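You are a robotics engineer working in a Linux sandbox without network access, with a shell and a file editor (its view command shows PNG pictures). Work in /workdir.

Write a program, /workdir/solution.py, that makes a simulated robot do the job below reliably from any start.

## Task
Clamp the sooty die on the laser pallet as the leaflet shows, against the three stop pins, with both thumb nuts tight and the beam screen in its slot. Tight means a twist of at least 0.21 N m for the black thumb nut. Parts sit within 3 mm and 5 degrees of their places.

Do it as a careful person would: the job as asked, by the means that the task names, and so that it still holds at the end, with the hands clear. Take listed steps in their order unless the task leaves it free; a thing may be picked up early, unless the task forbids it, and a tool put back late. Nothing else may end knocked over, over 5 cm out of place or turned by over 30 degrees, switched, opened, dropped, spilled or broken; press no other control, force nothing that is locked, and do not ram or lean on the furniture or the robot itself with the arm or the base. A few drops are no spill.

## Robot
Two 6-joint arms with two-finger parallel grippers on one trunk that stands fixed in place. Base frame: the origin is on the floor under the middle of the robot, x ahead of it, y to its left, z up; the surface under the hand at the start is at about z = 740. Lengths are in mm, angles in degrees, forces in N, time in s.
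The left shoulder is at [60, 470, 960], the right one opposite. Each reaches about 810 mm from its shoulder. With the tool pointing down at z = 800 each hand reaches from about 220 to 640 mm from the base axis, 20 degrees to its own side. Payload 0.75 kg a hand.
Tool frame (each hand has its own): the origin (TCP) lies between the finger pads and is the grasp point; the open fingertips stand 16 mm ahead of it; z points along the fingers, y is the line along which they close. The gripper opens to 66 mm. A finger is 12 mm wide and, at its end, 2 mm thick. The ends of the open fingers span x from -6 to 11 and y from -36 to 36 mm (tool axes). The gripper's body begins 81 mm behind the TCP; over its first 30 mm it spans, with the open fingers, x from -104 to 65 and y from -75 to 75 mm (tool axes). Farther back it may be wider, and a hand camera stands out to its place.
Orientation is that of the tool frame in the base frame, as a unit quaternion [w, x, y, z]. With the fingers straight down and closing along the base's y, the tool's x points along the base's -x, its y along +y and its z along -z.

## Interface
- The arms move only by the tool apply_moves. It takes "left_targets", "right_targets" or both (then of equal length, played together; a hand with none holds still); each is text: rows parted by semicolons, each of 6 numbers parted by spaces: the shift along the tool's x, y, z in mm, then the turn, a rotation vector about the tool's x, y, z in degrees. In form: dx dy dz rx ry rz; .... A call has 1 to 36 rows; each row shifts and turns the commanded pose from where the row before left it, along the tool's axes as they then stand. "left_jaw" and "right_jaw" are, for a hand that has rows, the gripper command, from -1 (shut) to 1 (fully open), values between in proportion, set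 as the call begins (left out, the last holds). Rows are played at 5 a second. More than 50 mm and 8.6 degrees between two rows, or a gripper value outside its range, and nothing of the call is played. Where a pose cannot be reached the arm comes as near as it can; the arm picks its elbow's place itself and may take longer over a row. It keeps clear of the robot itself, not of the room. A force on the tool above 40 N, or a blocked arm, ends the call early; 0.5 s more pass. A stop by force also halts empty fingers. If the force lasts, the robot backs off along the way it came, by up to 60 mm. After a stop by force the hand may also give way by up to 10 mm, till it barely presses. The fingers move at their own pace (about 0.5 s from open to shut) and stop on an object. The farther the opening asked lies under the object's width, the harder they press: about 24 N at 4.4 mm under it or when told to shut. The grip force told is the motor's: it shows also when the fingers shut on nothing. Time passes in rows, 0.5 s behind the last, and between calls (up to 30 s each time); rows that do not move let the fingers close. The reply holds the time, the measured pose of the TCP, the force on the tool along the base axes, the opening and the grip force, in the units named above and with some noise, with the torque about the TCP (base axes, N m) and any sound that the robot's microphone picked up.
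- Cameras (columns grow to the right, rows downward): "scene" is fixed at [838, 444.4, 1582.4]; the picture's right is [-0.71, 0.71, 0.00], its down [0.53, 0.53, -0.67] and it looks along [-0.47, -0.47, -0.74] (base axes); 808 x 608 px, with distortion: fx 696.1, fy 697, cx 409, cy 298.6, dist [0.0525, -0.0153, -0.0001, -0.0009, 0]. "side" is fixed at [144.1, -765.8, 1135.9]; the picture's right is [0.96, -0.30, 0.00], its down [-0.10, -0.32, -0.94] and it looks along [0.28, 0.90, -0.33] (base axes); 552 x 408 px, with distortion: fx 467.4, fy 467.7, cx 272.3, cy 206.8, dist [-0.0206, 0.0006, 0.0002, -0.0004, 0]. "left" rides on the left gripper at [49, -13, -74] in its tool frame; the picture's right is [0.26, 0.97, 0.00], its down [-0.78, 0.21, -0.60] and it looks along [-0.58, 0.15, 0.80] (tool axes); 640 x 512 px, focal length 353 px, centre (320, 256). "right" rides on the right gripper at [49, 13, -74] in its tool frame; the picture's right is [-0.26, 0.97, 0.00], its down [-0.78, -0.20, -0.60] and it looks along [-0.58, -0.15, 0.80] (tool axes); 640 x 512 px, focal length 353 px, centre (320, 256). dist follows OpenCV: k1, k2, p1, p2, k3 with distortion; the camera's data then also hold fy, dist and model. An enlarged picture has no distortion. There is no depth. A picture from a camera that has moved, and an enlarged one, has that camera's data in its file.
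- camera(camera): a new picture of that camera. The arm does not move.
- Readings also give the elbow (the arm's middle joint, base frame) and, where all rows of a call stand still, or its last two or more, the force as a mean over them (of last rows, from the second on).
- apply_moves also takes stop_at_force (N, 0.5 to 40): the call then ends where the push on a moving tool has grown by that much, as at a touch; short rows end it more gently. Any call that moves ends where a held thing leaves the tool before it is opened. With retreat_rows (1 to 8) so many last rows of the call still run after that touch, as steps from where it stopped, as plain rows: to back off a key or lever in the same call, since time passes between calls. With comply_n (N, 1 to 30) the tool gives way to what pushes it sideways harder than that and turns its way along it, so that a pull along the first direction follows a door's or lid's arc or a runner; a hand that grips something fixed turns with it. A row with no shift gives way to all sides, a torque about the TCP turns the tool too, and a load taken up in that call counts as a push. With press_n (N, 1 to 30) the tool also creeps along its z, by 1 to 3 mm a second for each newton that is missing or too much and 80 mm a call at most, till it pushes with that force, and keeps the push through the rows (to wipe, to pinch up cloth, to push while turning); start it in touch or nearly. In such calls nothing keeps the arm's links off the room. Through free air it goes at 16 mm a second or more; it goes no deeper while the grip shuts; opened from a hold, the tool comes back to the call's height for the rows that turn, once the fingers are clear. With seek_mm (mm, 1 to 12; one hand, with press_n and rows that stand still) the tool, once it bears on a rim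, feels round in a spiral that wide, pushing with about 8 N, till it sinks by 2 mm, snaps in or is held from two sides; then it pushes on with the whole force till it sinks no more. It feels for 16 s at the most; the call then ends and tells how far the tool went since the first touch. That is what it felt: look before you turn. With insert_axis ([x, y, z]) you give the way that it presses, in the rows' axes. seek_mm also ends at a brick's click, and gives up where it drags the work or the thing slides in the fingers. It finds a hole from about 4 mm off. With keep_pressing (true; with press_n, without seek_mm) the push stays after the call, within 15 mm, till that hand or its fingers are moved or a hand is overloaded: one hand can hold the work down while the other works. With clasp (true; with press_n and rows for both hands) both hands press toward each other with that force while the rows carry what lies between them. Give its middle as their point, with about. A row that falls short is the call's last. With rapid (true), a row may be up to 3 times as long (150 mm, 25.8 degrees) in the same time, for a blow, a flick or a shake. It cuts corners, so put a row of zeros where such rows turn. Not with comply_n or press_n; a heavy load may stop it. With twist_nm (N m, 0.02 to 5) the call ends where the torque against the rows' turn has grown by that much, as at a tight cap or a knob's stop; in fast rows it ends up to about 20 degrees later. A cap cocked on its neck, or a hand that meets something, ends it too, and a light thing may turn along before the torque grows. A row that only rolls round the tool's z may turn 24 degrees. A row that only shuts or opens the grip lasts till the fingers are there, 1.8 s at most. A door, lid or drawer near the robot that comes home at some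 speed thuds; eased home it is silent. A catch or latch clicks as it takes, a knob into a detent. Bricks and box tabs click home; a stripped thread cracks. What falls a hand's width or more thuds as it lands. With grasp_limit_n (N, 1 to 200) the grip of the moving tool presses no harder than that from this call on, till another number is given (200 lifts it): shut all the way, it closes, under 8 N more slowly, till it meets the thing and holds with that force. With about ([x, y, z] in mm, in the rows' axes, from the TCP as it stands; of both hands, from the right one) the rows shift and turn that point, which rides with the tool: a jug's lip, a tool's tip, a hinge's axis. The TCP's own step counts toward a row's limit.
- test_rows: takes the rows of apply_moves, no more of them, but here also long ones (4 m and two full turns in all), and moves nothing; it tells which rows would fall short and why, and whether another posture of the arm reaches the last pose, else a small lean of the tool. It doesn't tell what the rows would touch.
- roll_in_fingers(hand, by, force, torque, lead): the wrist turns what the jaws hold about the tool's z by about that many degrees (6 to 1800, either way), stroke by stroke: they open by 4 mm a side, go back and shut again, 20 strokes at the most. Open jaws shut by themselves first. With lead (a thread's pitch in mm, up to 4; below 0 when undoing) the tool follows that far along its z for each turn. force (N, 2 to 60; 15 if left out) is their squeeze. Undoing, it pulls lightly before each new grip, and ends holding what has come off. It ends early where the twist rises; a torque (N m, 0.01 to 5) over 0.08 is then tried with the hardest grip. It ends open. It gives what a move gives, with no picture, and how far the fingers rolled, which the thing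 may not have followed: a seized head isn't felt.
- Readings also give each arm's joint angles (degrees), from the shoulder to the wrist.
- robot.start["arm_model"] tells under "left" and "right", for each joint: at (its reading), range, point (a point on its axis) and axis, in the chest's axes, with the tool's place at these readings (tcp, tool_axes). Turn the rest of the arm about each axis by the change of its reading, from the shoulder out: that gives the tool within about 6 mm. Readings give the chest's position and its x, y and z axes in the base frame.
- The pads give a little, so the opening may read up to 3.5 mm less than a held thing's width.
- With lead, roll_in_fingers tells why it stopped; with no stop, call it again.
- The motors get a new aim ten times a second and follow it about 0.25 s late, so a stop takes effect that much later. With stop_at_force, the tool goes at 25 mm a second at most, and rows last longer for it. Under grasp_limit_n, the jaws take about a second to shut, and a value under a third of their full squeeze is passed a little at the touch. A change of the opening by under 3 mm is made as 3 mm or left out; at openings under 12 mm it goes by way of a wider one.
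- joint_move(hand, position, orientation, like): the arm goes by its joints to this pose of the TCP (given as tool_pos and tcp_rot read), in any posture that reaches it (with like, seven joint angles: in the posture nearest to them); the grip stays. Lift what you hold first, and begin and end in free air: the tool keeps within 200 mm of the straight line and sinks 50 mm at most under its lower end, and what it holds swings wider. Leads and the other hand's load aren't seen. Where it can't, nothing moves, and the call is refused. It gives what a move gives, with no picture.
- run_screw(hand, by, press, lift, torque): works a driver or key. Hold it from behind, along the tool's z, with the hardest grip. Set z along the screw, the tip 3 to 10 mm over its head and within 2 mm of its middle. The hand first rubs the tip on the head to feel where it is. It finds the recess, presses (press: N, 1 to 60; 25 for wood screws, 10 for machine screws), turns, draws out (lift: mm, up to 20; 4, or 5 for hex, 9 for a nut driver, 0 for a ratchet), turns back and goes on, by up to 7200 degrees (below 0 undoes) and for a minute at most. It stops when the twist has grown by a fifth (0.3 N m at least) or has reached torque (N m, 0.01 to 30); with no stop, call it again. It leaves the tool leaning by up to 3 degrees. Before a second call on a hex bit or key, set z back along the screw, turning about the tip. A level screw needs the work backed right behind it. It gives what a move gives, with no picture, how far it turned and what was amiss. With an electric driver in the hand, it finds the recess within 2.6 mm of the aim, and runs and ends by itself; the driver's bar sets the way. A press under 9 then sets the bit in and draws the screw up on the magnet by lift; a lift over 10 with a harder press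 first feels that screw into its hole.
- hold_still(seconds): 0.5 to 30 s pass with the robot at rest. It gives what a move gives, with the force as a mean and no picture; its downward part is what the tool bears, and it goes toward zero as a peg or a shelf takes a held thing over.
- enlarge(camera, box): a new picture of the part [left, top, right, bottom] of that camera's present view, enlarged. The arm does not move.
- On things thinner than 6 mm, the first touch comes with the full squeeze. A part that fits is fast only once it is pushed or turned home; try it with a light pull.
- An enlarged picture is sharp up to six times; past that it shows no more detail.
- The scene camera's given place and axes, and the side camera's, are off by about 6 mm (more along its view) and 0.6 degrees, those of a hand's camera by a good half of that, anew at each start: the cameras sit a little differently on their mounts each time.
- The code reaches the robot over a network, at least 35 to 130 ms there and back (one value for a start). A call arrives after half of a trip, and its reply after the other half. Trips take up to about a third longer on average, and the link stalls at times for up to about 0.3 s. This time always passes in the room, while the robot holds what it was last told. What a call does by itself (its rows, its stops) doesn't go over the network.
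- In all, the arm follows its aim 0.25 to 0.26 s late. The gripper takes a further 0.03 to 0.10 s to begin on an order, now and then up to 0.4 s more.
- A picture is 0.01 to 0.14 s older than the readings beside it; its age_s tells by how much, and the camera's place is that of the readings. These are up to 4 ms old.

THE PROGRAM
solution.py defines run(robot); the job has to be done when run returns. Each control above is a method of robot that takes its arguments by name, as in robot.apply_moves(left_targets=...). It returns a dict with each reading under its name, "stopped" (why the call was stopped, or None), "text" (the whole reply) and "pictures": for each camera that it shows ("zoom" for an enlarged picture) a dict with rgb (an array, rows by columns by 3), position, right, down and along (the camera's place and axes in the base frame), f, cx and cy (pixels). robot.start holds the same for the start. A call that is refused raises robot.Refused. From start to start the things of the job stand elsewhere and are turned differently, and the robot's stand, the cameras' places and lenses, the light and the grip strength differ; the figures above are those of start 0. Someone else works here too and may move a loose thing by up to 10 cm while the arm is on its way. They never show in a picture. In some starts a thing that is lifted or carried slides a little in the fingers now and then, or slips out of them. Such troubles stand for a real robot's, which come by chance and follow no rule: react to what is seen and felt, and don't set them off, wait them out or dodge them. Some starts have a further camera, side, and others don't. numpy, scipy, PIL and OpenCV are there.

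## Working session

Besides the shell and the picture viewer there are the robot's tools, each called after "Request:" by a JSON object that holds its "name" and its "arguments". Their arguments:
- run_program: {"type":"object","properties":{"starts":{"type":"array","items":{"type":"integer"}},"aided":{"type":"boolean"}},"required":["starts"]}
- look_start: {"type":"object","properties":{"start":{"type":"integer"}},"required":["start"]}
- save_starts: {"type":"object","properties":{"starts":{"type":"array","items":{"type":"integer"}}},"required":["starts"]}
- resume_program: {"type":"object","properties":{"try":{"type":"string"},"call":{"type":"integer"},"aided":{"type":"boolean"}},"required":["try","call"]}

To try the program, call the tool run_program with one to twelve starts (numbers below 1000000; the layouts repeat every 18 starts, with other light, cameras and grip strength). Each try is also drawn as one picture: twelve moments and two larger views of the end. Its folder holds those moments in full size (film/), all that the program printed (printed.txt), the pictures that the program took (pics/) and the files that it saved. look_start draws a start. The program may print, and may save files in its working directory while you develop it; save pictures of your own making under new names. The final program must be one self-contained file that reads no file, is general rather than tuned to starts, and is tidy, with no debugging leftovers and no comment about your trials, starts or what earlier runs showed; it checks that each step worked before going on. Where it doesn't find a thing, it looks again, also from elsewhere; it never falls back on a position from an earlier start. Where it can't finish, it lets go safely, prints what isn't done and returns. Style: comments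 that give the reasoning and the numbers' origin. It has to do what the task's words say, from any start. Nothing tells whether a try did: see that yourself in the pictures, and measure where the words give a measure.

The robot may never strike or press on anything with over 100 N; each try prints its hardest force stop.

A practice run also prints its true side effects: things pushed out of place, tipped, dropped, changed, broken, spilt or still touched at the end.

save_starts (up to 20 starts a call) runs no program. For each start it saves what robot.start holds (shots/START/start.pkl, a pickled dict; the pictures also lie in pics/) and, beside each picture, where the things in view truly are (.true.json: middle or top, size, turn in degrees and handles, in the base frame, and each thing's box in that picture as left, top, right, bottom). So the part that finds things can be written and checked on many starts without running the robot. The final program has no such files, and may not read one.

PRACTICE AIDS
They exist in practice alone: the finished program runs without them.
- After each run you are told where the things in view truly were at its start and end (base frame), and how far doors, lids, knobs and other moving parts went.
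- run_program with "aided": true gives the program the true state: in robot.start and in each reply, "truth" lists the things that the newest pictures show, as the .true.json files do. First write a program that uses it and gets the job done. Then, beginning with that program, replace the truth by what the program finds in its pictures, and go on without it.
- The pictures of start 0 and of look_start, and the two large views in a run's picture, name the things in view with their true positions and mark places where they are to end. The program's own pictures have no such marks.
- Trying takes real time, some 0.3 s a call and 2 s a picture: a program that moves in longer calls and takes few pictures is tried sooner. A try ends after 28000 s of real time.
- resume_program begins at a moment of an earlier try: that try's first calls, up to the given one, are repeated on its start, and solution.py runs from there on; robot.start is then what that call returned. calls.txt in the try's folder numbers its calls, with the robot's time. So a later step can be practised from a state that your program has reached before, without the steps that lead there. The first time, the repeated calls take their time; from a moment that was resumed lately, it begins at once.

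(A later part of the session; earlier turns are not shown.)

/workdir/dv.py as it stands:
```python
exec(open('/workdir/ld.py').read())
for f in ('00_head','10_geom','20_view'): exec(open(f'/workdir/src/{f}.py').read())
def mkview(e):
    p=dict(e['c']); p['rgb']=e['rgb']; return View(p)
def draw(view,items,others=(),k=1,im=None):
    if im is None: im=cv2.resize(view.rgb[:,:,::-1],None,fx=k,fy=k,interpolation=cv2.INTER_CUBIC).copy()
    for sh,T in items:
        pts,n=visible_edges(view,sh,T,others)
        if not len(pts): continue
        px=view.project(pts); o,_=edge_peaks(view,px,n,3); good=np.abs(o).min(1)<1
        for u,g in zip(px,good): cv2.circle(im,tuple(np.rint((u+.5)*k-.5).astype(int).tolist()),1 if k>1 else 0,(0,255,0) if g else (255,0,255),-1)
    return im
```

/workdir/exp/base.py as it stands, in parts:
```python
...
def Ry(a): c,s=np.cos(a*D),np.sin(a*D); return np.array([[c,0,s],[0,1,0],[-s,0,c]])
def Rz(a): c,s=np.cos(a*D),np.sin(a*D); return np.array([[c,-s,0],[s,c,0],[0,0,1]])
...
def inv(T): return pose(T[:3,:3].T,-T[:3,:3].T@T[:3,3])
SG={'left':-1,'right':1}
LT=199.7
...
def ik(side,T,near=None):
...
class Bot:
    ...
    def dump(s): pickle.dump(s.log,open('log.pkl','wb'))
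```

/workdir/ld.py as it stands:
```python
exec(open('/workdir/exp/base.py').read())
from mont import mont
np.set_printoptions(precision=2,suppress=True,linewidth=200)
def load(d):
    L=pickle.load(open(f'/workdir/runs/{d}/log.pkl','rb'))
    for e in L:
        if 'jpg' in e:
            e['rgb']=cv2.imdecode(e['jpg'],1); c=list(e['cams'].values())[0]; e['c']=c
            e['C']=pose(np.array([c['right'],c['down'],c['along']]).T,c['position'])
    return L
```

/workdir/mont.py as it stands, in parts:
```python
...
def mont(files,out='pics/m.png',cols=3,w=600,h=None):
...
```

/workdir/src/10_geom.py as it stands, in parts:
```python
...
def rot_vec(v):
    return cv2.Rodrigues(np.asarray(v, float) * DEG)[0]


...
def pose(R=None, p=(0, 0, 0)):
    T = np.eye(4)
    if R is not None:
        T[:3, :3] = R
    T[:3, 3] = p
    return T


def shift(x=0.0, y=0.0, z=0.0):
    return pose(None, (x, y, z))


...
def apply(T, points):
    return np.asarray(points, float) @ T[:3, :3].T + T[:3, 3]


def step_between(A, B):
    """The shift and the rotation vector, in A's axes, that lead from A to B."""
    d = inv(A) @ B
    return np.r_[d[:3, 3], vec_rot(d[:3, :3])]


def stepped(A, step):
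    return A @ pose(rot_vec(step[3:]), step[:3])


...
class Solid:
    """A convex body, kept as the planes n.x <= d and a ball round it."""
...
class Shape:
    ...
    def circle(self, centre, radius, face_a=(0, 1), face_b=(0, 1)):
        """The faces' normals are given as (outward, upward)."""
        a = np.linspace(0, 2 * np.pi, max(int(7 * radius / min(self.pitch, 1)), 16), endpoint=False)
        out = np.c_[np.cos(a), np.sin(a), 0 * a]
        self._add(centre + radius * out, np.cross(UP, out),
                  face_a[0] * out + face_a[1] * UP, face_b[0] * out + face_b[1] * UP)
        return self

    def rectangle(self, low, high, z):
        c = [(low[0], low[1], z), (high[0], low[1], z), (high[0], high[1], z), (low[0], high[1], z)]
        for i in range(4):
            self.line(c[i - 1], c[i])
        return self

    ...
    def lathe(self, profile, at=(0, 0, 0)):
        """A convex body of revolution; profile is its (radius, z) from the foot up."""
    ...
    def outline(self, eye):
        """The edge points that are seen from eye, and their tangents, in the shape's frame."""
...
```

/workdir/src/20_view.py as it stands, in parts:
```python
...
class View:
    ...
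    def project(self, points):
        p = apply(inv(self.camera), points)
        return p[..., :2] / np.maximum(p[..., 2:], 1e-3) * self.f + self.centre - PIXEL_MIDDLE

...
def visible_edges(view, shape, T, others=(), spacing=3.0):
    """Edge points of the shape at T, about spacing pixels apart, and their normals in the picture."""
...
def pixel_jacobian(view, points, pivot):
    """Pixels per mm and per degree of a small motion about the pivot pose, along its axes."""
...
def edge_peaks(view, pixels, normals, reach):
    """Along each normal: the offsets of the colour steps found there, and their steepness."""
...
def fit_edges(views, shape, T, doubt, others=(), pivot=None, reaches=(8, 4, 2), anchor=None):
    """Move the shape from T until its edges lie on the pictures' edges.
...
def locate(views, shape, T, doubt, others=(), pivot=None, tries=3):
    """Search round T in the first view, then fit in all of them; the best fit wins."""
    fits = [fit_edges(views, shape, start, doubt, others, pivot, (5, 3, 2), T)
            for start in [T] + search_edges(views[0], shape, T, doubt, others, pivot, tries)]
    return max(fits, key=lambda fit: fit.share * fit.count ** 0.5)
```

View /workdir/pics/m.png

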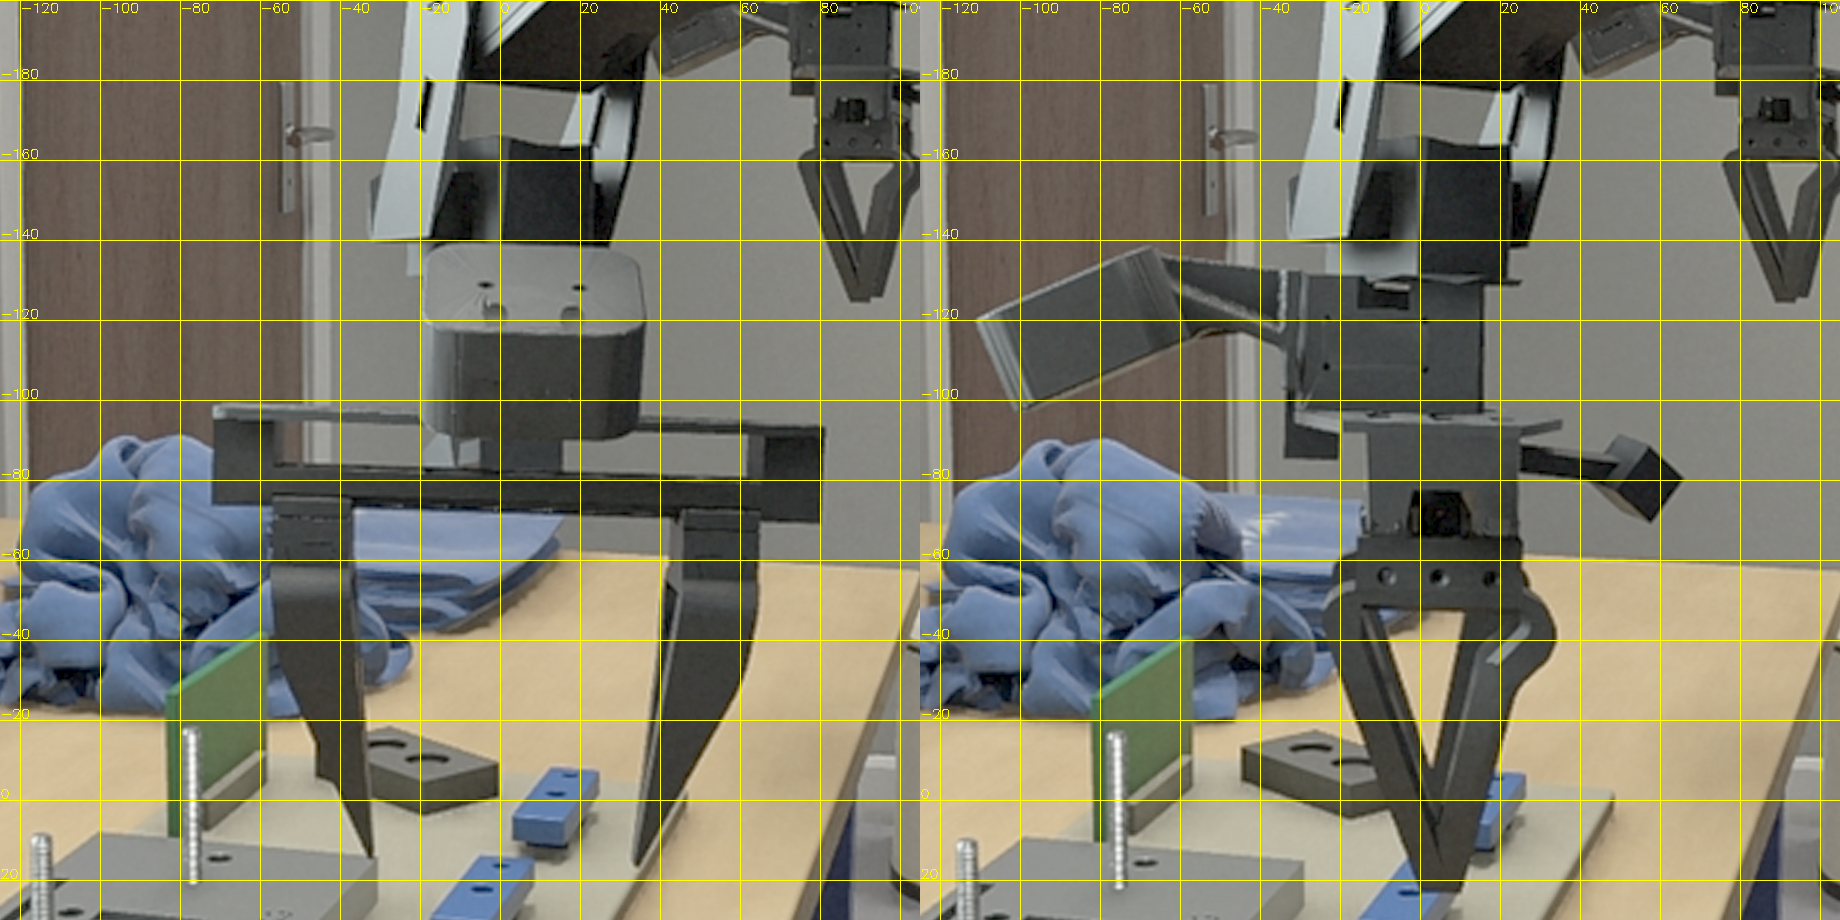

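```bash
cd /workdir; cat > t3.py <<'EOF'
exec(open('dv.py').read())
def pallet_shape(r=5.3,hx=32,sy=50,px=22.4,py=6.4,sx=52.5,sw=3.4,sl=60.4,h=20):
    s=Shape(1.5).box((-62.5,-120,-h),(62.5,120,0))
    for c in ((hx,24,0),(hx,-24,0),(0,sy,0),(0,100,0),(0,-100,0)): s.circle(np.array(c,float),r)
    for y in (24,-24): s.rectangle((-px,y-py),(px,y+py),0)
    s.rectangle((sx-sw,-sl),(sx+sw,sl),0)
    for y in (70,-70): s.lathe([(4,0),(4,62),(3,63)],(0,y,0))
    return s
def finger_shape(sg):
    pts=[(x,sg*y,z) for x,y,z in [(-4,0,16),(8.5,0,16),(-4,2,16),(8.5,2,16),(-22,4,-38),(26,4,-30),(-22,28,-38),(26,26,-30),(-22,7,-70),(26,7,-70),(-22,29,-70),(26,29,-70)]]
    s=Shape(); s.solids.append(Solid(pts))
    s.solids.append(Solid([(x,sg*y,z) for x,z in [(22,-26),(31,-34),(32,-42),(29,-50),(22,-54)] for y in (4,29)]))
    return s
FING={s:finger_shape(s) for s in (1,-1)}
def set_fingers(v,e):
    h=e['cam']; w=e['read'][h+'_gripper_width']
    M=pose(rot_vec([-31.06,-24.0,72.35] if h=='left' else [-25.72,-33.28,100.83]),[49,-13 if h=='left' else 13,-74])
    v.fingers=[(FING[s],inv(M)@shift(0,s*w/2,0)) for s in (1,-1)]
    return M
if __name__=='__main__':
  PAL=pallet_shape(); out={}; ims=[]
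  for d,P in (('005_start11',(474,30)),('005_start12',(524,30)),('005_start7',(474,30))):
    L=load(d); TP=shift(P[0],P[1],772); res=[]
    for e in L:
        if e.get('tag') in('pallet','play'):
            v=mkview(e); M=set_fingers(v,e); Tt=v.stated@inv(M); t0=time.time()
            f=locate([v],PAL,TP,(6,6,6,2.5,2.5,2.5),pivot=Tt@shift(0,0,-60))
            true=TP@inv(f.pose)@Tt
            res.append(dict(h=e['cam'],tag=e['tag'],read=Tt,true=true,share=f.share,count=f.count,n=e['n'],spread=f.spread,cmd=e['cmd'][e['cam']],M=M))
            if d=='005_start11':
                print(e['cam'],e['tag'],'%.2f %d %.1fs'%(f.share,f.count,time.time()-t0),step_between(Tt,true),ik(e['cam'],Tt).round(0))
                if len(ims)<6 and e['tag']=='pallet': ims.append(draw(v,[(PAL,f.pose)]))
    out[d]=res
  pickle.dump(out,open('cal.pkl','wb')); mont(ims,cols=3,w=640)
EOF
python3 t3.py
```

```text
left pallet 0.98 815 0.9s [ 3.57  5.12 -3.07  0.65  2.28 -3.87] [ 51.  27.  87. -13.  47.   9.]
left pallet 0.90 749 0.9s [-5.13  2.06 -4.87 -2.09  1.53 -3.46] [50. 36. 65. -2. 61. 87.]
left pallet 0.90 589 1.0s [ 1.22 -0.91 -7.61  2.26 -1.09 -3.37] [ 35.  28.  82.  28.  55. -84.]
left pallet 0.97 548 0.8s [-0.33  0.41 -7.89  2.39 -1.46 -2.98] [ 14.  24.  75.  32.  78. -94.]
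left pallet 0.93 616 0.8s [ 4.76  3.11 -3.82  1.54  1.72 -3.72] [ 49.  29.  79.  -5.  47. -18.]
left play 0.95 674 0.9s [ 4.7   3.32 -3.98  1.49  1.72 -3.74] [ 50.  30.  79.  -5.  47. -16.]
left play 0.96 701 0.9s [ 4.34  3.52 -4.04  1.44  1.73 -3.72] [ 50.  31.  78.  -4.  46. -15.]
left play 0.95 686 0.9s [ 4.71  3.36 -3.98  1.48  1.74 -3.76] [ 50.  31.  78.  -4.  46. -16.]
left play 0.93 724 0.9s [ 4.67  3.3  -3.99  1.57  1.69 -3.79] [ 50.  31.  78.  -5.  47. -17.]
left play 0.92 740 1.0s [ 4.84  3.14 -3.62  1.62  1.65 -3.79] [ 49.  31.  79.  -6.  48. -18.]
left play 0.93 741 0.9s [ 5.2   2.88 -3.58  1.67  1.6  -3.78] [ 49.  30.  80.  -6.  49. -20.]
left play 0.92 737 0.8s [ 5.1   2.93 -3.51  1.63  1.63 -3.76] [ 49.  29.  80.  -6.  48. -18.]
left play 0.94 724 0.8s [ 4.85  3.17 -3.92  1.61  1.63 -3.72] [ 49.  30.  79.  -5.  48. -18.]
left pallet 0.98 651 0.7s [ 3.96  8.64  0.11 -0.29  2.65 -3.77] [ 72.  20.  91. -40.  64.  37.]
left pallet 0.88 683 0.7s [ 4.05 -8.25 -2.73  1.73 -1.87 -3.44] [  59.   35.   63.  -24.   68. -107.]
left pallet 0.94 870 0.8s [  4.44 -10.95  -0.73   1.87  -1.56  -3.87] [  62.   35.   77.  -37.   49. -104.]
left pallet 0.98 693 0.7s [ 1.86 10.23 -0.89 -0.85  2.25 -4.08] [ 67.   7. 108. -37.  46.  46.]
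left pallet 0.88 606 0.6s [ 5.08  2.47 -4.85  2.23  1.64 -2.87] [ 48.  40.  47.  -6.  87. -20.]
left pallet 0.99 892 0.8s [ 5.1   5.45 -2.26  0.88  2.38 -3.71] [ 62.  37.  71. -24.  62.   9.]
left pallet 0.94 626 0.8s [ 1.55 -0.46 -7.47  2.59 -0.59 -3.29] [ 31.  28.  79.  22.  64. -72.]
left pallet 0.95 633 0.7s [ 3.29 -2.52 -3.59  1.75 -1.25 -3.9 ] [  40.    6.  114.   16.   28. -102.]
left pallet 0.89 534 0.7s [-1.19 -2.95 -4.88 -2.52 -0.1  -3.73] [ 35.  19.  97.  23.  37. 116.]
left pallet 0.92 630 0.7s [ 4.76 -3.15 -6.69  2.48 -1.07 -2.84] [ 43.  40.  53.   0.  86. -80.]
left play 0.92 639 0.7s [ 4.56 -3.48 -6.76  2.44 -1.01 -2.88] [ 43.  41.  52.   1.  85. -79.]
left play 0.90 609 0.7s [ 4.83 -3.4  -7.1   2.5  -0.97 -2.84] [ 44.  42.  50.   2.  85. -78.]
left play 0.91 632 0.8s [ 4.87 -3.51 -6.73  2.49 -1.02 -2.84] [ 44.  42.  51.   1.  85. -79.]
left play 0.91 641 0.6s [ 4.91 -3.85 -6.47  2.4  -1.12 -2.87] [ 43.  42.  52.   0.  86. -80.]
left play 0.92 637 0.6s [ 4.72 -3.95 -6.38  2.4  -1.16 -2.84] [ 43.  42.  52.  -0.  87. -81.]
left play 0.94 635 0.8s [ 4.68 -3.99 -6.03  2.39 -1.23 -2.82] [ 42.  41.  52.  -1.  88. -82.]
left play 0.92 629 0.8s [ 4.71 -3.68 -6.23  2.41 -1.18 -2.82] [ 42.  41.  52.  -1.  87. -82.]
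left play 0.92 648 0.8s [ 4.98 -3.57 -6.52  2.44 -1.12 -2.85] [ 43.  41.  53.  -0.  86. -80.]
left pallet 0.93 706 0.8s [ 3.5   3.81 -6.27  1.44  2.35 -2.67] [48. 48. 36. -1. 93.  1.]
left pallet 0.88 749 0.9s [-4.81  1.86 -5.39 -1.94  1.77 -3.55] [48. 33. 69.  4. 57. 80.]
left pallet 0.95 819 0.9s [-1.25  4.21 -5.07 -0.56  2.33 -3.61] [50. 21. 83.  2. 54. 42.]
left pallet 0.97 770 0.8s [-0.69 -0.25 -5.25  0.76  2.25 -3.6 ] [ 37.  15. 104.  30.  41.  10.]
left pallet 0.93 828 0.8s [ 1.63  1.53 -6.39  1.56  1.83 -3.39] [ 41.  27.  79.  14.  59. -10.]
left pallet 0.95 641 0.7s [ 4.44  1.56 -6.    2.1   1.2  -3.31] [ 47.  40.  61.   4.  64. -29.]
left pallet 0.84 631 0.7s [ 4.53 -0.11 -7.26  2.55  0.52 -3.01] [ 43.  40.  56.   9.  77. -45.]
left pallet 0.94 606 0.7s [ 3.41 -1.54 -6.83  2.43 -0.91 -3.28] [ 36.  27.  75.  12.  67. -78.]
left pallet 0.98 819 0.7s [ 4.9   6.9  -1.8   0.4   2.34 -4.  ] [ 58.  25.  92. -27.  45.  14.]
left pallet 0.81 605 0.8s [ 5.98 -2.16 -5.15  2.61 -0.29 -3.19] [ 50.  44.  55.  -8.  74. -63.]
left pallet 0.95 799 0.8s [ 6.33  1.28 -3.43  1.92  1.17 -3.73] [ 51.  24.  86. -10.  53. -30.]
right pallet 0.95 706 0.6s [-1.6  -8.52 -0.65  1.53  1.63 -0.92] [  40.   24.   79.   12.   57. -137.]
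right pallet 0.91 692 0.7s [ 3.04 -1.22  2.43 -1.27 -1.16 -0.79] [35. 29. 77. 34. 61. 50.]
right pallet 0.94 627 0.8s [-6.46 -7.09 -1.33  2.4   0.34 -0.75] [ 54.  41.  59.  -7.  66. -94.]
right pallet 0.99 648 0.7s [-5.2   4.48 -3.52  0.06 -2.47 -0.66] [ 70.  30.  75. -33.  62.   7.]
right pallet 0.93 568 0.7s [-0.82  1.8   1.41  0.23 -2.05 -0.69] [44. 42. 43.  7. 88. -5.]
right play 0.92 585 0.7s [-1.19  1.58  1.36  0.14 -2.04 -0.65] [44. 43. 44.  7. 87. -4.]
right play 0.93 650 0.6s [-0.49  2.16  1.68  0.24 -2.14 -0.7 ] [44. 44. 43.  8. 86. -3.]
right play 0.92 620 0.7s [-0.91  2.05  1.31  0.21 -2.1  -0.64] [44. 44. 43.  8. 86. -4.]
right play 0.94 596 0.7s [-0.8   1.6   1.55  0.19 -2.09 -0.66] [44. 44. 43.  7. 88. -5.]
right play 0.89 577 0.9s [-0.97  1.77  1.01  0.33 -2.05 -0.72] [43. 43. 45.  6. 88. -6.]
right play 0.87 545 0.8s [-0.82  1.21  1.65  0.3  -2.06 -0.73] [43. 42. 44.  5. 90. -8.]
right play 0.89 557 0.7s [-1.06  1.48  1.35  0.27 -2.07 -0.7 ] [43. 42. 45.  6. 89. -6.]
right play 0.92 568 0.7s [-0.65  1.94  1.38  0.28 -2.11 -0.74] [44. 43. 43.  7. 88. -6.]
right pallet 0.95 724 0.9s [-4.93 -1.36  0.16  2.15 -1.02 -0.87] [ 45.  39.  66.  13.  57. -62.]
right pallet 0.97 780 0.7s [ 4.15  1.62  0.17 -1.48 -1.54 -0.86] [44. 20. 90. 12. 47. 47.]
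right pallet 0.97 824 0.7s [11.34 -4.   -3.04 -1.48  1.75 -0.75] [ 63.  32.  77. -27.  47. 139.]
right pallet 0.93 761 0.8s [ 0.13  2.36  0.3   0.08 -2.23 -0.89] [44. 30. 75. 17. 53.  3.]
right pallet 0.94 860 0.8s [ 7.92 -0.14 -1.29 -2.21 -0.5  -0.72] [ 56.  57.  28. -12.  84.  80.]
right pallet 0.99 831 0.8s [-1.18  5.83 -1.79 -0.77 -2.23 -0.81] [ 61.  24.  86. -13.  45.  23.]
right pallet 0.95 839 0.8s [ 0.61 -0.4   1.88  1.12 -1.87 -0.95] [ 37.  36.  76.  38.  52. -27.]
right pallet 0.98 911 0.8s [-0.22  4.24 -0.45 -0.29 -2.31 -0.77] [53. 44. 54. -4. 66. 13.]
right pallet 0.91 586 0.8s [-0.33 -2.98 -0.14  2.14  0.59 -0.9 ] [  34.   15.  111.   47.   31. -110.]
right pallet 0.95 507 0.8s [-6.26 -5.1  -1.23  2.23 -0.09 -0.89] [ 47.  35.  65.   6.  55. -83.]
right play 0.95 488 0.8s [-6.07 -5.24 -1.24  2.14 -0.21 -0.95] [ 47.  37.  64.   7.  55. -82.]
right play 0.96 481 0.7s [-6.2  -5.07 -1.31  2.18 -0.28 -0.94] [ 48.  37.  64.   7.  54. -81.]
right play 0.95 486 0.7s [-6.02 -5.18 -1.33  2.15 -0.19 -0.94] [ 47.  37.  64.   7.  54. -82.]
right play 0.95 542 0.8s [-6.09 -5.   -1.13  2.3  -0.09 -0.85] [ 47.  37.  64.   7.  54. -83.]
right play 0.92 584 1.1s [-5.64 -5.01 -1.44  2.35 -0.2  -0.83] [ 47.  37.  65.   5.  55. -84.]
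right play 0.94 626 0.9s [-5.33 -5.28 -1.48  2.36 -0.18 -0.84] [ 46.  36.  66.   5.  56. -85.]
right play 0.95 616 1.1s [-5.5  -5.08 -1.4   2.33 -0.2  -0.86] [ 46.  36.  65.   5.  56. -85.]
right play 0.96 537 1.1s [-6.09 -5.04 -1.37  2.28 -0.09 -0.86] [ 47.  36.  65.   6.  55. -83.]
right pallet 0.93 506 1.1s [-4.64 -4.54  0.75  2.17  0.35 -0.87] [ 42.  54.  25.  14.  89. -95.]
right pallet 0.92 671 1.3s [-1.3  -0.84  2.08  1.8  -1.33 -0.85] [ 33.  45.  58.  28.  69. -50.]
right pallet 0.89 709 0.8s [ 4.79 -0.67  2.1  -1.64 -1.06 -0.8 ] [39. 38. 61. 23. 68. 61.]
right pallet 0.96 614 0.8s [-4.12  3.07 -2.05  0.75 -2.31 -0.7 ] [ 58.  50.  40. -13.  73. -12.]
right pallet 0.94 749 0.8s [-3.35  2.02 -0.19  1.17 -2.08 -0.7 ] [ 50.  49.  43.  -6.  82. -23.]
right pallet 0.90 675 0.8s [-5.22 -8.36 -2.21  2.4   0.44 -0.66] [  57.   39.   56.  -16.   75. -100.]
right pallet 0.84 557 0.7s [-2.94 -0.51  1.54  1.38 -1.68 -0.74] [ 42.  36.  57.  16.  75. -40.]
right pallet 0.90 756 0.7s [ 3.12  2.46  1.08 -0.76 -2.   -0.82] [43. 40. 60. 15. 64. 29.]
right pallet 0.93 597 1.1s [-2.53 -4.53  1.28  2.12  0.6  -0.75] [  36.   42.   57.   28.   66. -107.]
right pallet 0.94 638 0.9s [ 8.63 -5.51 -2.33 -1.46  1.66 -0.69] [ 57.  38.  60. -16.  68. 138.]
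right pallet 0.96 573 0.9s [-5.19 -0.81 -1.2   1.69 -1.88 -0.9 ] [ 48.   3. 112.   5.  29. -44.]
```

View /workdir/pics/m.png

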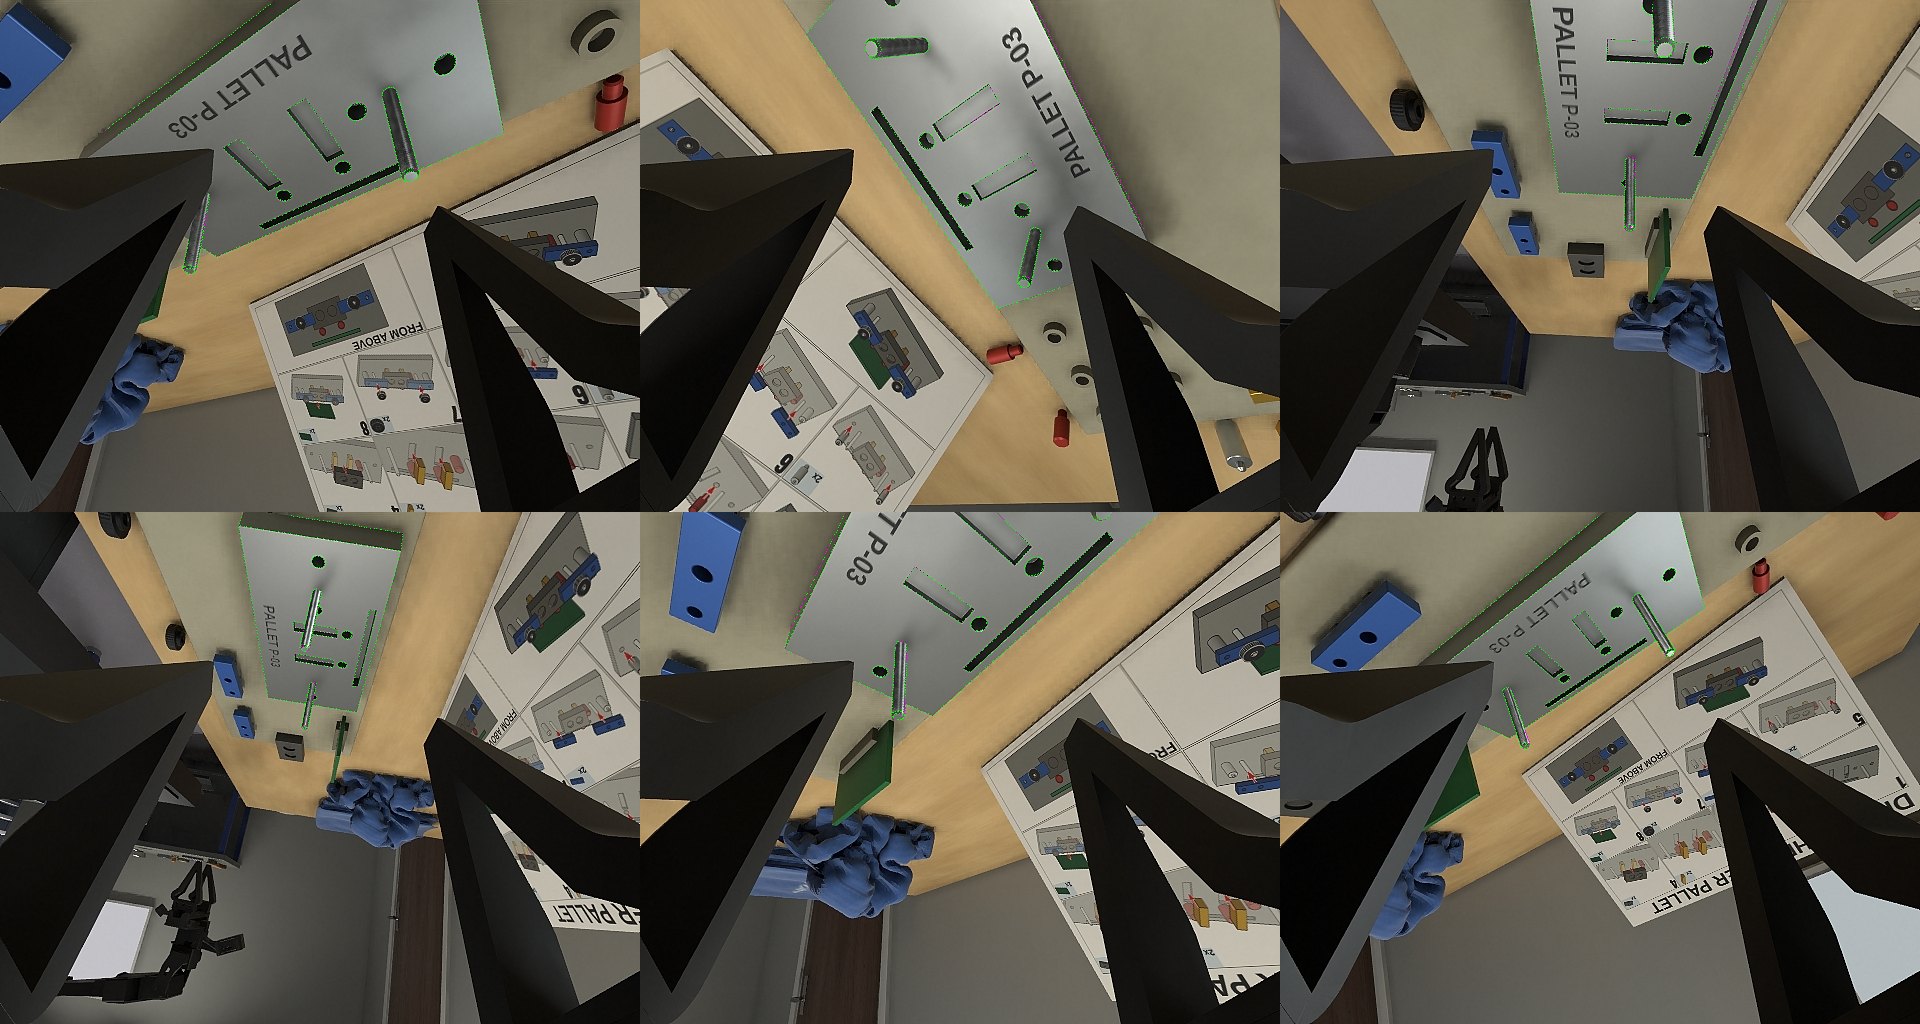

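```bash
cd /workdir; cat >> dv.py <<'EOF'
from scipy.spatial import cKDTree
def bundle(factory,params,free,obs,iters=3,doubt=(3,3,3,2,2,2),reaches=(4,2,2),prior=1.0):
    """obs: list of [views, T, others]; refines params and poses"""
    params=dict(params)
    for it in range(iters):
        sh=factory(**params); shs=[factory(**{**params,k:params[k]+0.05}) for k in free]
        H=np.eye(len(free))/prior**2; g=np.zeros(len(free)); rs=[]
        for o in obs:
            views,T,others=o[:3]; dbt=o[3] if len(o)>3 else doubt
            f=fit_edges(views,sh,T,dbt,others,reaches=reaches); o[1]=T=f.pose; A=[];B=[];r=[]
            for v in views:
                pts,n=visible_edges(v,sh,T,others)
                if len(pts)<5: continue
                px=v.project(pts); off,st=edge_peaks(v,px,n,3); k=np.abs(off).argmin(1); off=off[np.arange(len(k)),k]; ok=np.abs(off)<1.5
                pts,n,px,off=pts[ok],n[ok],px[ok],off[ok]
                if len(pts)<5: continue
                eye=apply(inv(T),v.camera[:3,3]); loc=apply(inv(T),pts); cols=[]
                for s2 in shs:
                    p2,_=s2.outline(eye); dd,j=cKDTree(p2).query(loc); cols.append(((v.project(apply(T,p2[j]))-px)*n).sum(1)/0.05*(dd<0.2))
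                A.append(np.einsum('ni,nij->nj',n,pixel_jacobian(v,pts,T))); B.append(np.array(cols).T); r.append(off)
            if not A: continue
            A,B,r=np.vstack(A),np.vstack(B),np.concatenate(r); w=1/(1+(r/0.4)**2)/np.sqrt(8)/.5; rs.append(r)
            A,B,r=A*w[:,None],B*w[:,None],r*w; Hi=np.linalg.inv(A.T@A+np.diag(np.array(dbt,float)**-2))
            H+=B.T@B-B.T@A@Hi@A.T@B; g+=B.T@r-B.T@A@Hi@A.T@r
        d=np.linalg.solve(H,g)
        for k,x in zip(free,d): params[k]+=x
        r=np.concatenate(rs); print('rms %.3f n %d'%(r.std(),len(r)),{k:round(float(params[k]),2) for k in free})
    print('sd',np.sqrt(np.diag(np.linalg.inv(H))).round(2))
    return params
EOF
cat > t4.py <<'EOF'
__name__='x'; exec(open('t3.py').read())
def fac(r,hx,hy,sy,py0,px,py,pc,sx,sw,sl,h,X,Y,sr,st,sty,ch):
    s=Shape(1.5).box((-X,-Y,-h),(X,Y,0))
    for c in ((hx,hy,0),(hx,-hy,0),(0,sy,0),(0,py0,0),(0,-py0,0)): s.circle(np.array(c,float),r)
    for y in (pc,-pc): s.rectangle((-px,y-py),(px,y+py),0)
    s.rectangle((sx-sw,-sl),(sx+sw,sl),0)
    for y in (sty,-sty): s.lathe([(sr,0),(sr,st-ch),(sr-ch,st)],(0,y,0))
    return s
p=dict(r=5.3,hx=32,hy=24,sy=50,py0=100,px=22.4,py=6.4,pc=24,sx=52.5,sw=3.4,sl=60.4,h=20,X=62.5,Y=120,sr=4,st=63,sty=70,ch=1)
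cal=pickle.load(open('cal.pkl','rb')); obs=[]
for d,P in (('005_start11',(474,30)),('005_start12',(524,30)),('005_start7',(474,30))):
    L={e['n']:e for e in load(d)}
    print(d,min(r['share'] for r in cal[d]))
    for r in cal[d]:
        if r['tag']=='pallet' and r['n']%2:
            v=mkview(L[r['n']]); set_fingers(v,L[r['n']]); v.camera=r['true']@r['M']; obs.append([[v],shift(P[0],P[1],772),()])
print(len(obs))
bundle(fac,p,[k for k in p if k!='py0'],obs,iters=4)
EOF
python3 t4.py
```

```text
005_start11 0.8088235294117647
005_start12 0.7832585949177877
005_start7 0.7959501557632399
78
rms 0.425 n 53528 {'r': 5.23, 'hx': 32.1, 'hy': 24.0, 'sy': 50.14, 'px': 22.41, 'py': 6.43, 'pc': 23.99, 'sx': 52.22, 'sw': 3.27, 'sl': 60.38, 'h': 19.96, 'X': 62.51, 'Y': 120.03, 'sr': 3.97, 'st': 63.19, 'sty': 70.0, 'ch': 1.06}
rms 0.371 n 53263 {'r': 5.19, 'hx': 32.18, 'hy': 24.0, 'sy': 50.23, 'px': 22.42, 'py': 6.44, 'pc': 23.98, 'sx': 52.11, 'sw': 3.22, 'sl': 60.37, 'h': 19.96, 'X': 62.5, 'Y': 120.04, 'sr': 3.96, 'st': 63.31, 'sty': 70.01, 'ch': 1.08}
rms 0.354 n 53267 {'r': 5.15, 'hx': 32.23, 'hy': 24.0, 'sy': 50.3, 'px': 22.42, 'py': 6.46, 'pc': 23.98, 'sx': 52.05, 'sw': 3.2, 'sl': 60.37, 'h': 19.96, 'X': 62.49, 'Y': 120.05, 'sr': 3.95, 'st': 63.38, 'sty': 70.01, 'ch': 1.1}
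rms 0.348 n 53172 {'r': 5.13, 'hx': 32.27, 'hy': 24.0, 'sy': 50.34, 'px': 22.42, 'py': 6.47, 'pc': 23.98, 'sx': 52.02, 'sw': 3.19, 'sl': 60.37, 'h': 19.96, 'X': 62.48, 'Y': 120.04, 'sr': 3.94, 'st': 63.42, 'sty': 70.01, 'ch': 1.11}
sd [0.02 0.04 0.04 0.06 0.04 0.02 0.02 0.03 0.02 0.08 0.07 0.03 0.05 0.01 0.06 0.03 0.03]
```

```bash
cd /workdir; cat > t5.py <<'EOF'
__name__='x'; exec(open('t3.py').read())
PAL=Shape(1.5).box((-62.5,-120,-20),(62.5,120,0))
for c in ((32.3,24,0),(32.3,-24,0),(0,50.3,0),(0,100,0),(0,-100,0)): PAL.circle(np.array(c,float),5.15)
for y in (24,-24): PAL.rectangle((-22.4,y-6.45),(22.4,y+6.45),0)
PAL.rectangle((52-3.2,-60.4),(52+3.2,60.4),0)
for y in (70,-70): PAL.lathe([(3.95,0),(3.95,62.3),(2.85,63.45)],(0,y,0))
cal=pickle.load(open('cal.pkl','rb'))
for d,P in (('005_start11',(474,30)),('005_start12',(524,30)),('005_start7',(474,30))):
    L={e['n']:e for e in load(d)}; TP=shift(P[0],P[1],772)
    for r in cal[d]:
        v=mkview(L[r['n']]); set_fingers(v,L[r['n']]); v.camera=r['true']@r['M']
        f=fit_edges([v],PAL,TP,(6,6,6,3,3,3),pivot=r['true'],reaches=(3,2,2)); r['true']=TP@inv(f.pose)@r['true']; r['spread']=f.spread; r['share']=f.share
pickle.dump(cal,open('cal2.pkl','wb'))
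EOF
python3 t5.py
cat > t6.py <<'EOF'
exec(open('dv.py').read())
from scipy.optimize import least_squares
cal=pickle.load(open('cal2.pkl','rb'))
def frames(h,q,dl=np.zeros(4)):
    s=SG[h]; F=[]; T=pose(Rz(s*q[0]),[60,-s*470,960.]); F.append(T)
    T=T@pose(Ry(q[1])); F.append(T); T=T@pose(Ry(q[2]),[60+dl[0],0,300+dl[1]]); F.append(T)
    T=T@pose(Rz(s*q[3]),[0,0,200]); F.append(T); T=T@pose(Ry(q[4]),[0,0,100+dl[2]]); F.append(T); T=T@pose(Rz(s*q[5]),[0,0,LT]); F.append(T)
    return F
def grav(h,q):
    F=frames(h,q); ax=[F[0][:3,2]*SG[h],F[1][:3,1],F[2][:3,1],F[3][:3,2]*SG[h],F[4][:3,1],F[5][:3,2]*SG[h]]
    com=[(1,apply(F[1],[20,0,200]),0.8),(2,apply(F[2],[0,0,110]),0.32),(3,apply(F[3],[0,0,50]),0.41),(4,apply(F[4],[0,0,45]),0.12),(5,apply(F[5],[-10,0,-95]),0.6)]
    return np.array([sum(np.cross(c-F[j][:3,3],[0,0,-9.81*m])@ax[j] for k,c,m in com if k>=j) for j in range(6)])/1000
names=dict(off=6,cam=6,base=6,flex=5,len=3,gain=6,sgn=6,ecc=12,play=6)
def model(h,r,x):
    q=r['q']; g=r['g']
    dq=x['off']+np.r_[0,x['flex']]*g+x['gain']*q/100+x['sgn']*np.tanh(g/0.05)+x['ecc'][:6]*np.sin(q*D)+x['ecc'][6:]*np.cos(q*D)+x['play']*r['dir']
    T=frames(h,q+dq,x['len'])[-1]; B=pose(rot_vec(x['base'][3:]),x['base'][:3]); S=shift(60,-SG[h]*470,960)
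    return stepped(S@B@inv(S)@T,x['cam'])
for d in cal:
  for h in SG:
    R=[r for r in cal[d] if r['h']==h]
    qp=None
    for r in R:
        r['q']=ik(h,r['read']); r['g']=grav(h,r['q']); r['dir']=np.zeros(6) if qp is None else np.clip((r['q']-qp)/.3,-1,1); qp=r['q']
    for use in (['off','cam'],['off','cam','flex'],['off','cam','flex','base'],['off','cam','flex','base','sgn'],['off','cam','flex','base','play'],['off','cam','flex','base','gain'],['off','cam','flex','base','len']):
        def un(v):
            x={k:np.zeros(n) for k,n in names.items()}; i=0
            for k in use: x[k]=v[i:i+names[k]]; i+=names[k]
            return x
        def res(v): x=un(v); return np.r_[np.concatenate([step_between(model(h,r,x),r['true'])/[.25,.25,.25,.06,.06,.06] for r in R]),v/3]
        s=least_squares(res,np.zeros(sum(names[k] for k in use)),max_nfev=6); x=un(s.x)
        E=np.array([step_between(model(h,r,x),r['true']) for r in R])
        print(d[4:],h,use[2:],'rms',E.std(0), {k:x[k] for k in use[-1:]} if len(use)!=4 else x)
EOF
python3 t6.py | sed 's/array//g; s/  */ /g; s/, .len.: (\[0., 0., 0.\]).*//' | cut -c1-330
```

```text
start11 left [] rms [0.77 0.96 0.72 0.31 0.24 0.11] {'cam': ([ 0.09, -0.24, -4.72, 0.22, 0.06, -0.9 ])}
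start11 left ['flex'] rms [0.7 0.9 0.52 0.31 0.24 0.12] {'flex': ([-0.06, -0.36, 0.14, 0.47, 2.83])}
start11 left ['flex', 'base'] rms [0.23 0.29 0.25 0.05 0.06 0.04] {'off': ([-0.14, -0.3 , -0.62, 1.23, 2.6 , 1.26]), 'cam': ([ 0.07, -1.28, -3.85, -0.06, 0.03, -1.26]), 'base': ([ 8.02, 1.04, 1.23, -0.14, 0.58, 0.14]), 'flex': ([ 0. , 0.1 , 0.29, -0.32, -1.06])
start11 left ['flex', 'base', 'sgn'] rms [0.24 0.29 0.25 0.05 0.06 0.04] {'sgn': ([ 0. , -0.15, -0.31, 0.02, -0. , -0.04])}
start11 left ['flex', 'base', 'play'] rms [0.23 0.29 0.25 0.05 0.06 0.04] {'play': ([ 0. , -0.01, 0. , 0. , 0. , -0. ])}
start11 left ['flex', 'base', 'gain'] rms [0.23 0.28 0.25 0.04 0.06 0.04] {'gain': ([-0.21, 0.1 , 0.22, 0.36, 0.41, -0. ])}
start11 left ['flex', 'base', 'len'] rms [0.24 0.27 0.25 0.05 0.06 0.04] {'len': ([-0. , -0.07, 0.93])}
start11 right [] rms [1.38 1.3 0.47 0.18 0.13 0.16] {'cam': ([ 1.45, -3.27, 2.35, 0.16, -0.02, -0.09])}
start11 right ['flex'] rms [1.03 1.08 0.45 0.2 0.15 0.11] {'flex': ([ 0.07, 0.57, 0.73, -1.66, 0.36])}
start11 right ['flex', 'base'] rms [0.32 0.38 0.22 0.11 0.08 0.06] {'off': ([ 0.05, 0.41, -0.69, -0.26, -1.99, -0.32]), 'cam': ([ 0.76, -3.41, 1.75, 0.14, 0.07, -0.32]), 'base': ([-8.26, -0.8 , 1.33, 0.32, 0.2 , 0.05]), 'flex': ([-0.01, 0.11, 0.2 , -0.41, 1.82])
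start11 right ['flex', 'base', 'sgn'] rms [0.32 0.39 0.22 0.1 0.08 0.06] {'sgn': ([-0. , 0.2 , -0.35, -0.03, 0.31, 0.14])}
start11 right ['flex', 'base', 'play'] rms [0.32 0.38 0.21 0.11 0.08 0.06] {'play': ([ 0.01, 0.01, 0. , 0. , 0.01, -0. ])}
start11 right ['flex', 'base', 'gain'] rms [0.32 0.38 0.23 0.1 0.08 0.06] {'gain': ([-0.09, 0.4 , 0.07, -0.17, 0.48, 0.03])}
start11 right ['flex', 'base', 'len'] rms [0.33 0.38 0.21 0.11 0.08 0.06] {'len': ([ 0.12, -0.32, -0.24])}
start12 left [] rms [1.18 1.72 0.68 0.23 0.26 0.15] {'cam': ([-5.26, -1.24, 4.71, 0.3 , -0.15, -0.96])}
start12 left ['flex'] rms [0.96 1.36 0.6 0.25 0.26 0.08] {'flex': ([ 0.07, 0.63, 0.71, -2.37, 0.1 ])}
start12 left ['flex', 'base'] rms [0.25 0.45 0.38 0.12 0.09 0.05] {'off': ([-0.04, -0.44, -0.2 , -0.2 , -1.98, 0.46]), 'cam': ([-5.44, -0.51, 4.9 , 0.26, -0.06, -0.46]), 'base': ([-9.56, -1.5 , -0.34, 0.29, 0.43, 0.04]), 'flex': ([ 0.01, -0.05, -0.22, -0.61, 0.96])
start12 left ['flex', 'base', 'sgn'] rms [0.27 0.47 0.38 0.11 0.08 0.04] {'sgn': ([-0. , -0.24, 0.02, 0.05, 0.45, 0.17])}
start12 left ['flex', 'base', 'play'] rms [0.24 0.43 0.35 0.12 0.08 0.04] {'play': ([-0. , 0.01, -0.01, -0. , 0.01, 0.01])}
start12 left ['flex', 'base', 'gain'] rms [0.25 0.41 0.38 0.11 0.08 0.04] {'gain': ([-0.15, 1.14, 0.47, 0.45, 0.84, 0.05])}
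start12 left ['flex', 'base', 'len'] rms [0.29 0.43 0.37 0.11 0.08 0.04] {'len': ([-0.32, -1.13, -0.85])}
start12 right [] rms [0.99 1.33 0.59 0.16 0.18 0.22] {'cam': ([-0.31, -3.17, -8.99, 0.15, -0.31, -0.11])}
start12 right ['flex'] rms [0.91 1.13 0.54 0.2 0.19 0.17] {'flex': ([ 0.04, 0.7 , 0.31, -0.66, 3.42])}
start12 right ['flex', 'base'] rms [0.28 0.39 0.23 0.09 0.06 0.07] {'off': ([-0.25, 0.29, -0.42, 1.9 , -0.94, -0.05]), 'cam': ([-0.13, -4.04, -7.17, 0.04, -0.3 , -0.06]), 'base': ([-4.8 , -2.93, 0.26, 0.01, -0.09, -0.25]), 'flex': ([-0.01, 0. , -0.07, -0.09, 1.01])
start12 right ['flex', 'base', 'sgn'] rms [0.28 0.38 0.23 0.09 0.06 0.07] {'sgn': ([ 0. , 0.14, -0.23, -0.01, -0.1 , -0.02])}
start12 right ['flex', 'base', 'play'] rms [0.29 0.39 0.22 0.09 0.06 0.07] {'play': ([ 0. , 0.01, 0. , 0.01, -0.01, -0. ])}
start12 right ['flex', 'base', 'gain'] rms [0.28 0.39 0.22 0.09 0.06 0.07] {'gain': ([ 0.12, 0.45, 0.13, 0.25, -0.22, -0.02])}
start12 right ['flex', 'base', 'len'] rms [0.27 0.39 0.22 0.09 0.06 0.07] {'len': ([ 0.34, 0.8 , -0.04])}
start7 left [] rms [0.67 0.42 0.45 0.1 0.2 0.04] {'cam': ([-0.69, 1.52, 0.8 , 0.15, 0.13, 0.96])}
start7 left ['flex'] rms [0.6 0.4 0.33 0.1 0.19 0.05] {'flex': ([ 0.04, 0.02, 0.53, 0.11, -0.11])}
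start7 left ['flex', 'base'] rms [0.39 0.29 0.22 0.09 0.13 0.04] {'off': ([-0.02, -0.51, -0.11, -0.37, -0.76, -1.2 ]), 'cam': ([-0.72, 1.58, 2.4 , 0.08, 0.06, 1.2 ]), 'base': ([-4.14, -1.84, 2.6 , 0.44, 0.48, 0.02]), 'flex': ([ 0.01, -0.05, -0.02, 0.13, 0.44])
start7 left ['flex', 'base', 'sgn'] rms [0.41 0.28 0.22 0.09 0.13 0.04] {'sgn': ([-0. , -0.23, -0.02, 0.04, 0.37, 0.05])}
start7 left ['flex', 'base', 'play'] rms [0.38 0.29 0.22 0.09 0.13 0.04] {'play': ([ 0.01, -0.01, 0. , 0.01, 0. , 0.01])}
start7 left ['flex', 'base', 'gain'] rms [0.4 0.29 0.22 0.09 0.13 0.04] {'gain': ([ 0.14, 0.04, -0.14, -0.33, -0.35, 0.05])}
start7 left ['flex', 'base', 'len'] rms [0.39 0.29 0.23 0.09 0.13 0.04] {'len': ([-0.01, 0.21, -0.84])}
start7 right [] rms [0.41 0.79 0.47 0.23 0.14 0.05] {'cam': ([10.04, 4.03, -8.19, 0.19, 0.24, 1.97])}
start7 right ['flex'] rms [0.31 0.81 0.46 0.22 0.15 0.05] {'flex': ([ 0.01, -0.07, -0.02, -0.57, -0.43])}
start7 right ['flex', 'base'] rms [0.29 0.28 0.35 0.08 0.07 0.04] {'off': ([ 0.15, 0.23, 0. , -1.46, -1.19, 1.61]), 'cam': ([10.12, 2.85, -6.92, 0.03, 0.22, 1.65]), 'base': ([-4.66, 3.28, 0.25, 0.21, -0.33, 0.15]), 'flex': ([ 0.02, 0.03, 0.33, -0.15, -0.2 ])
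start7 right ['flex', 'base', 'sgn'] rms [0.28 0.28 0.35 0.08 0.07 0.04] {'sgn': ([-0. , 0.13, 0.01, 0.01, 0.63, 0.01])}
start7 right ['flex', 'base', 'play'] rms [0.28 0.28 0.34 0.08 0.07 0.04] {'play': ([ 0. , -0.01, 0. , 0.01, 0. , -0.01])}
start7 right ['flex', 'base', 'gain'] rms [0.28 0.27 0.35 0.08 0.07 0.04] {'gain': ([ 0.11, -0.21, 0.02, -0.09, 0.17, -0.01])}
start7 right ['flex', 'base', 'len'] rms [0.28 0.27 0.33 0.08 0.07 0.04] {'len': ([0.22, 0.59, 1.56])}
```

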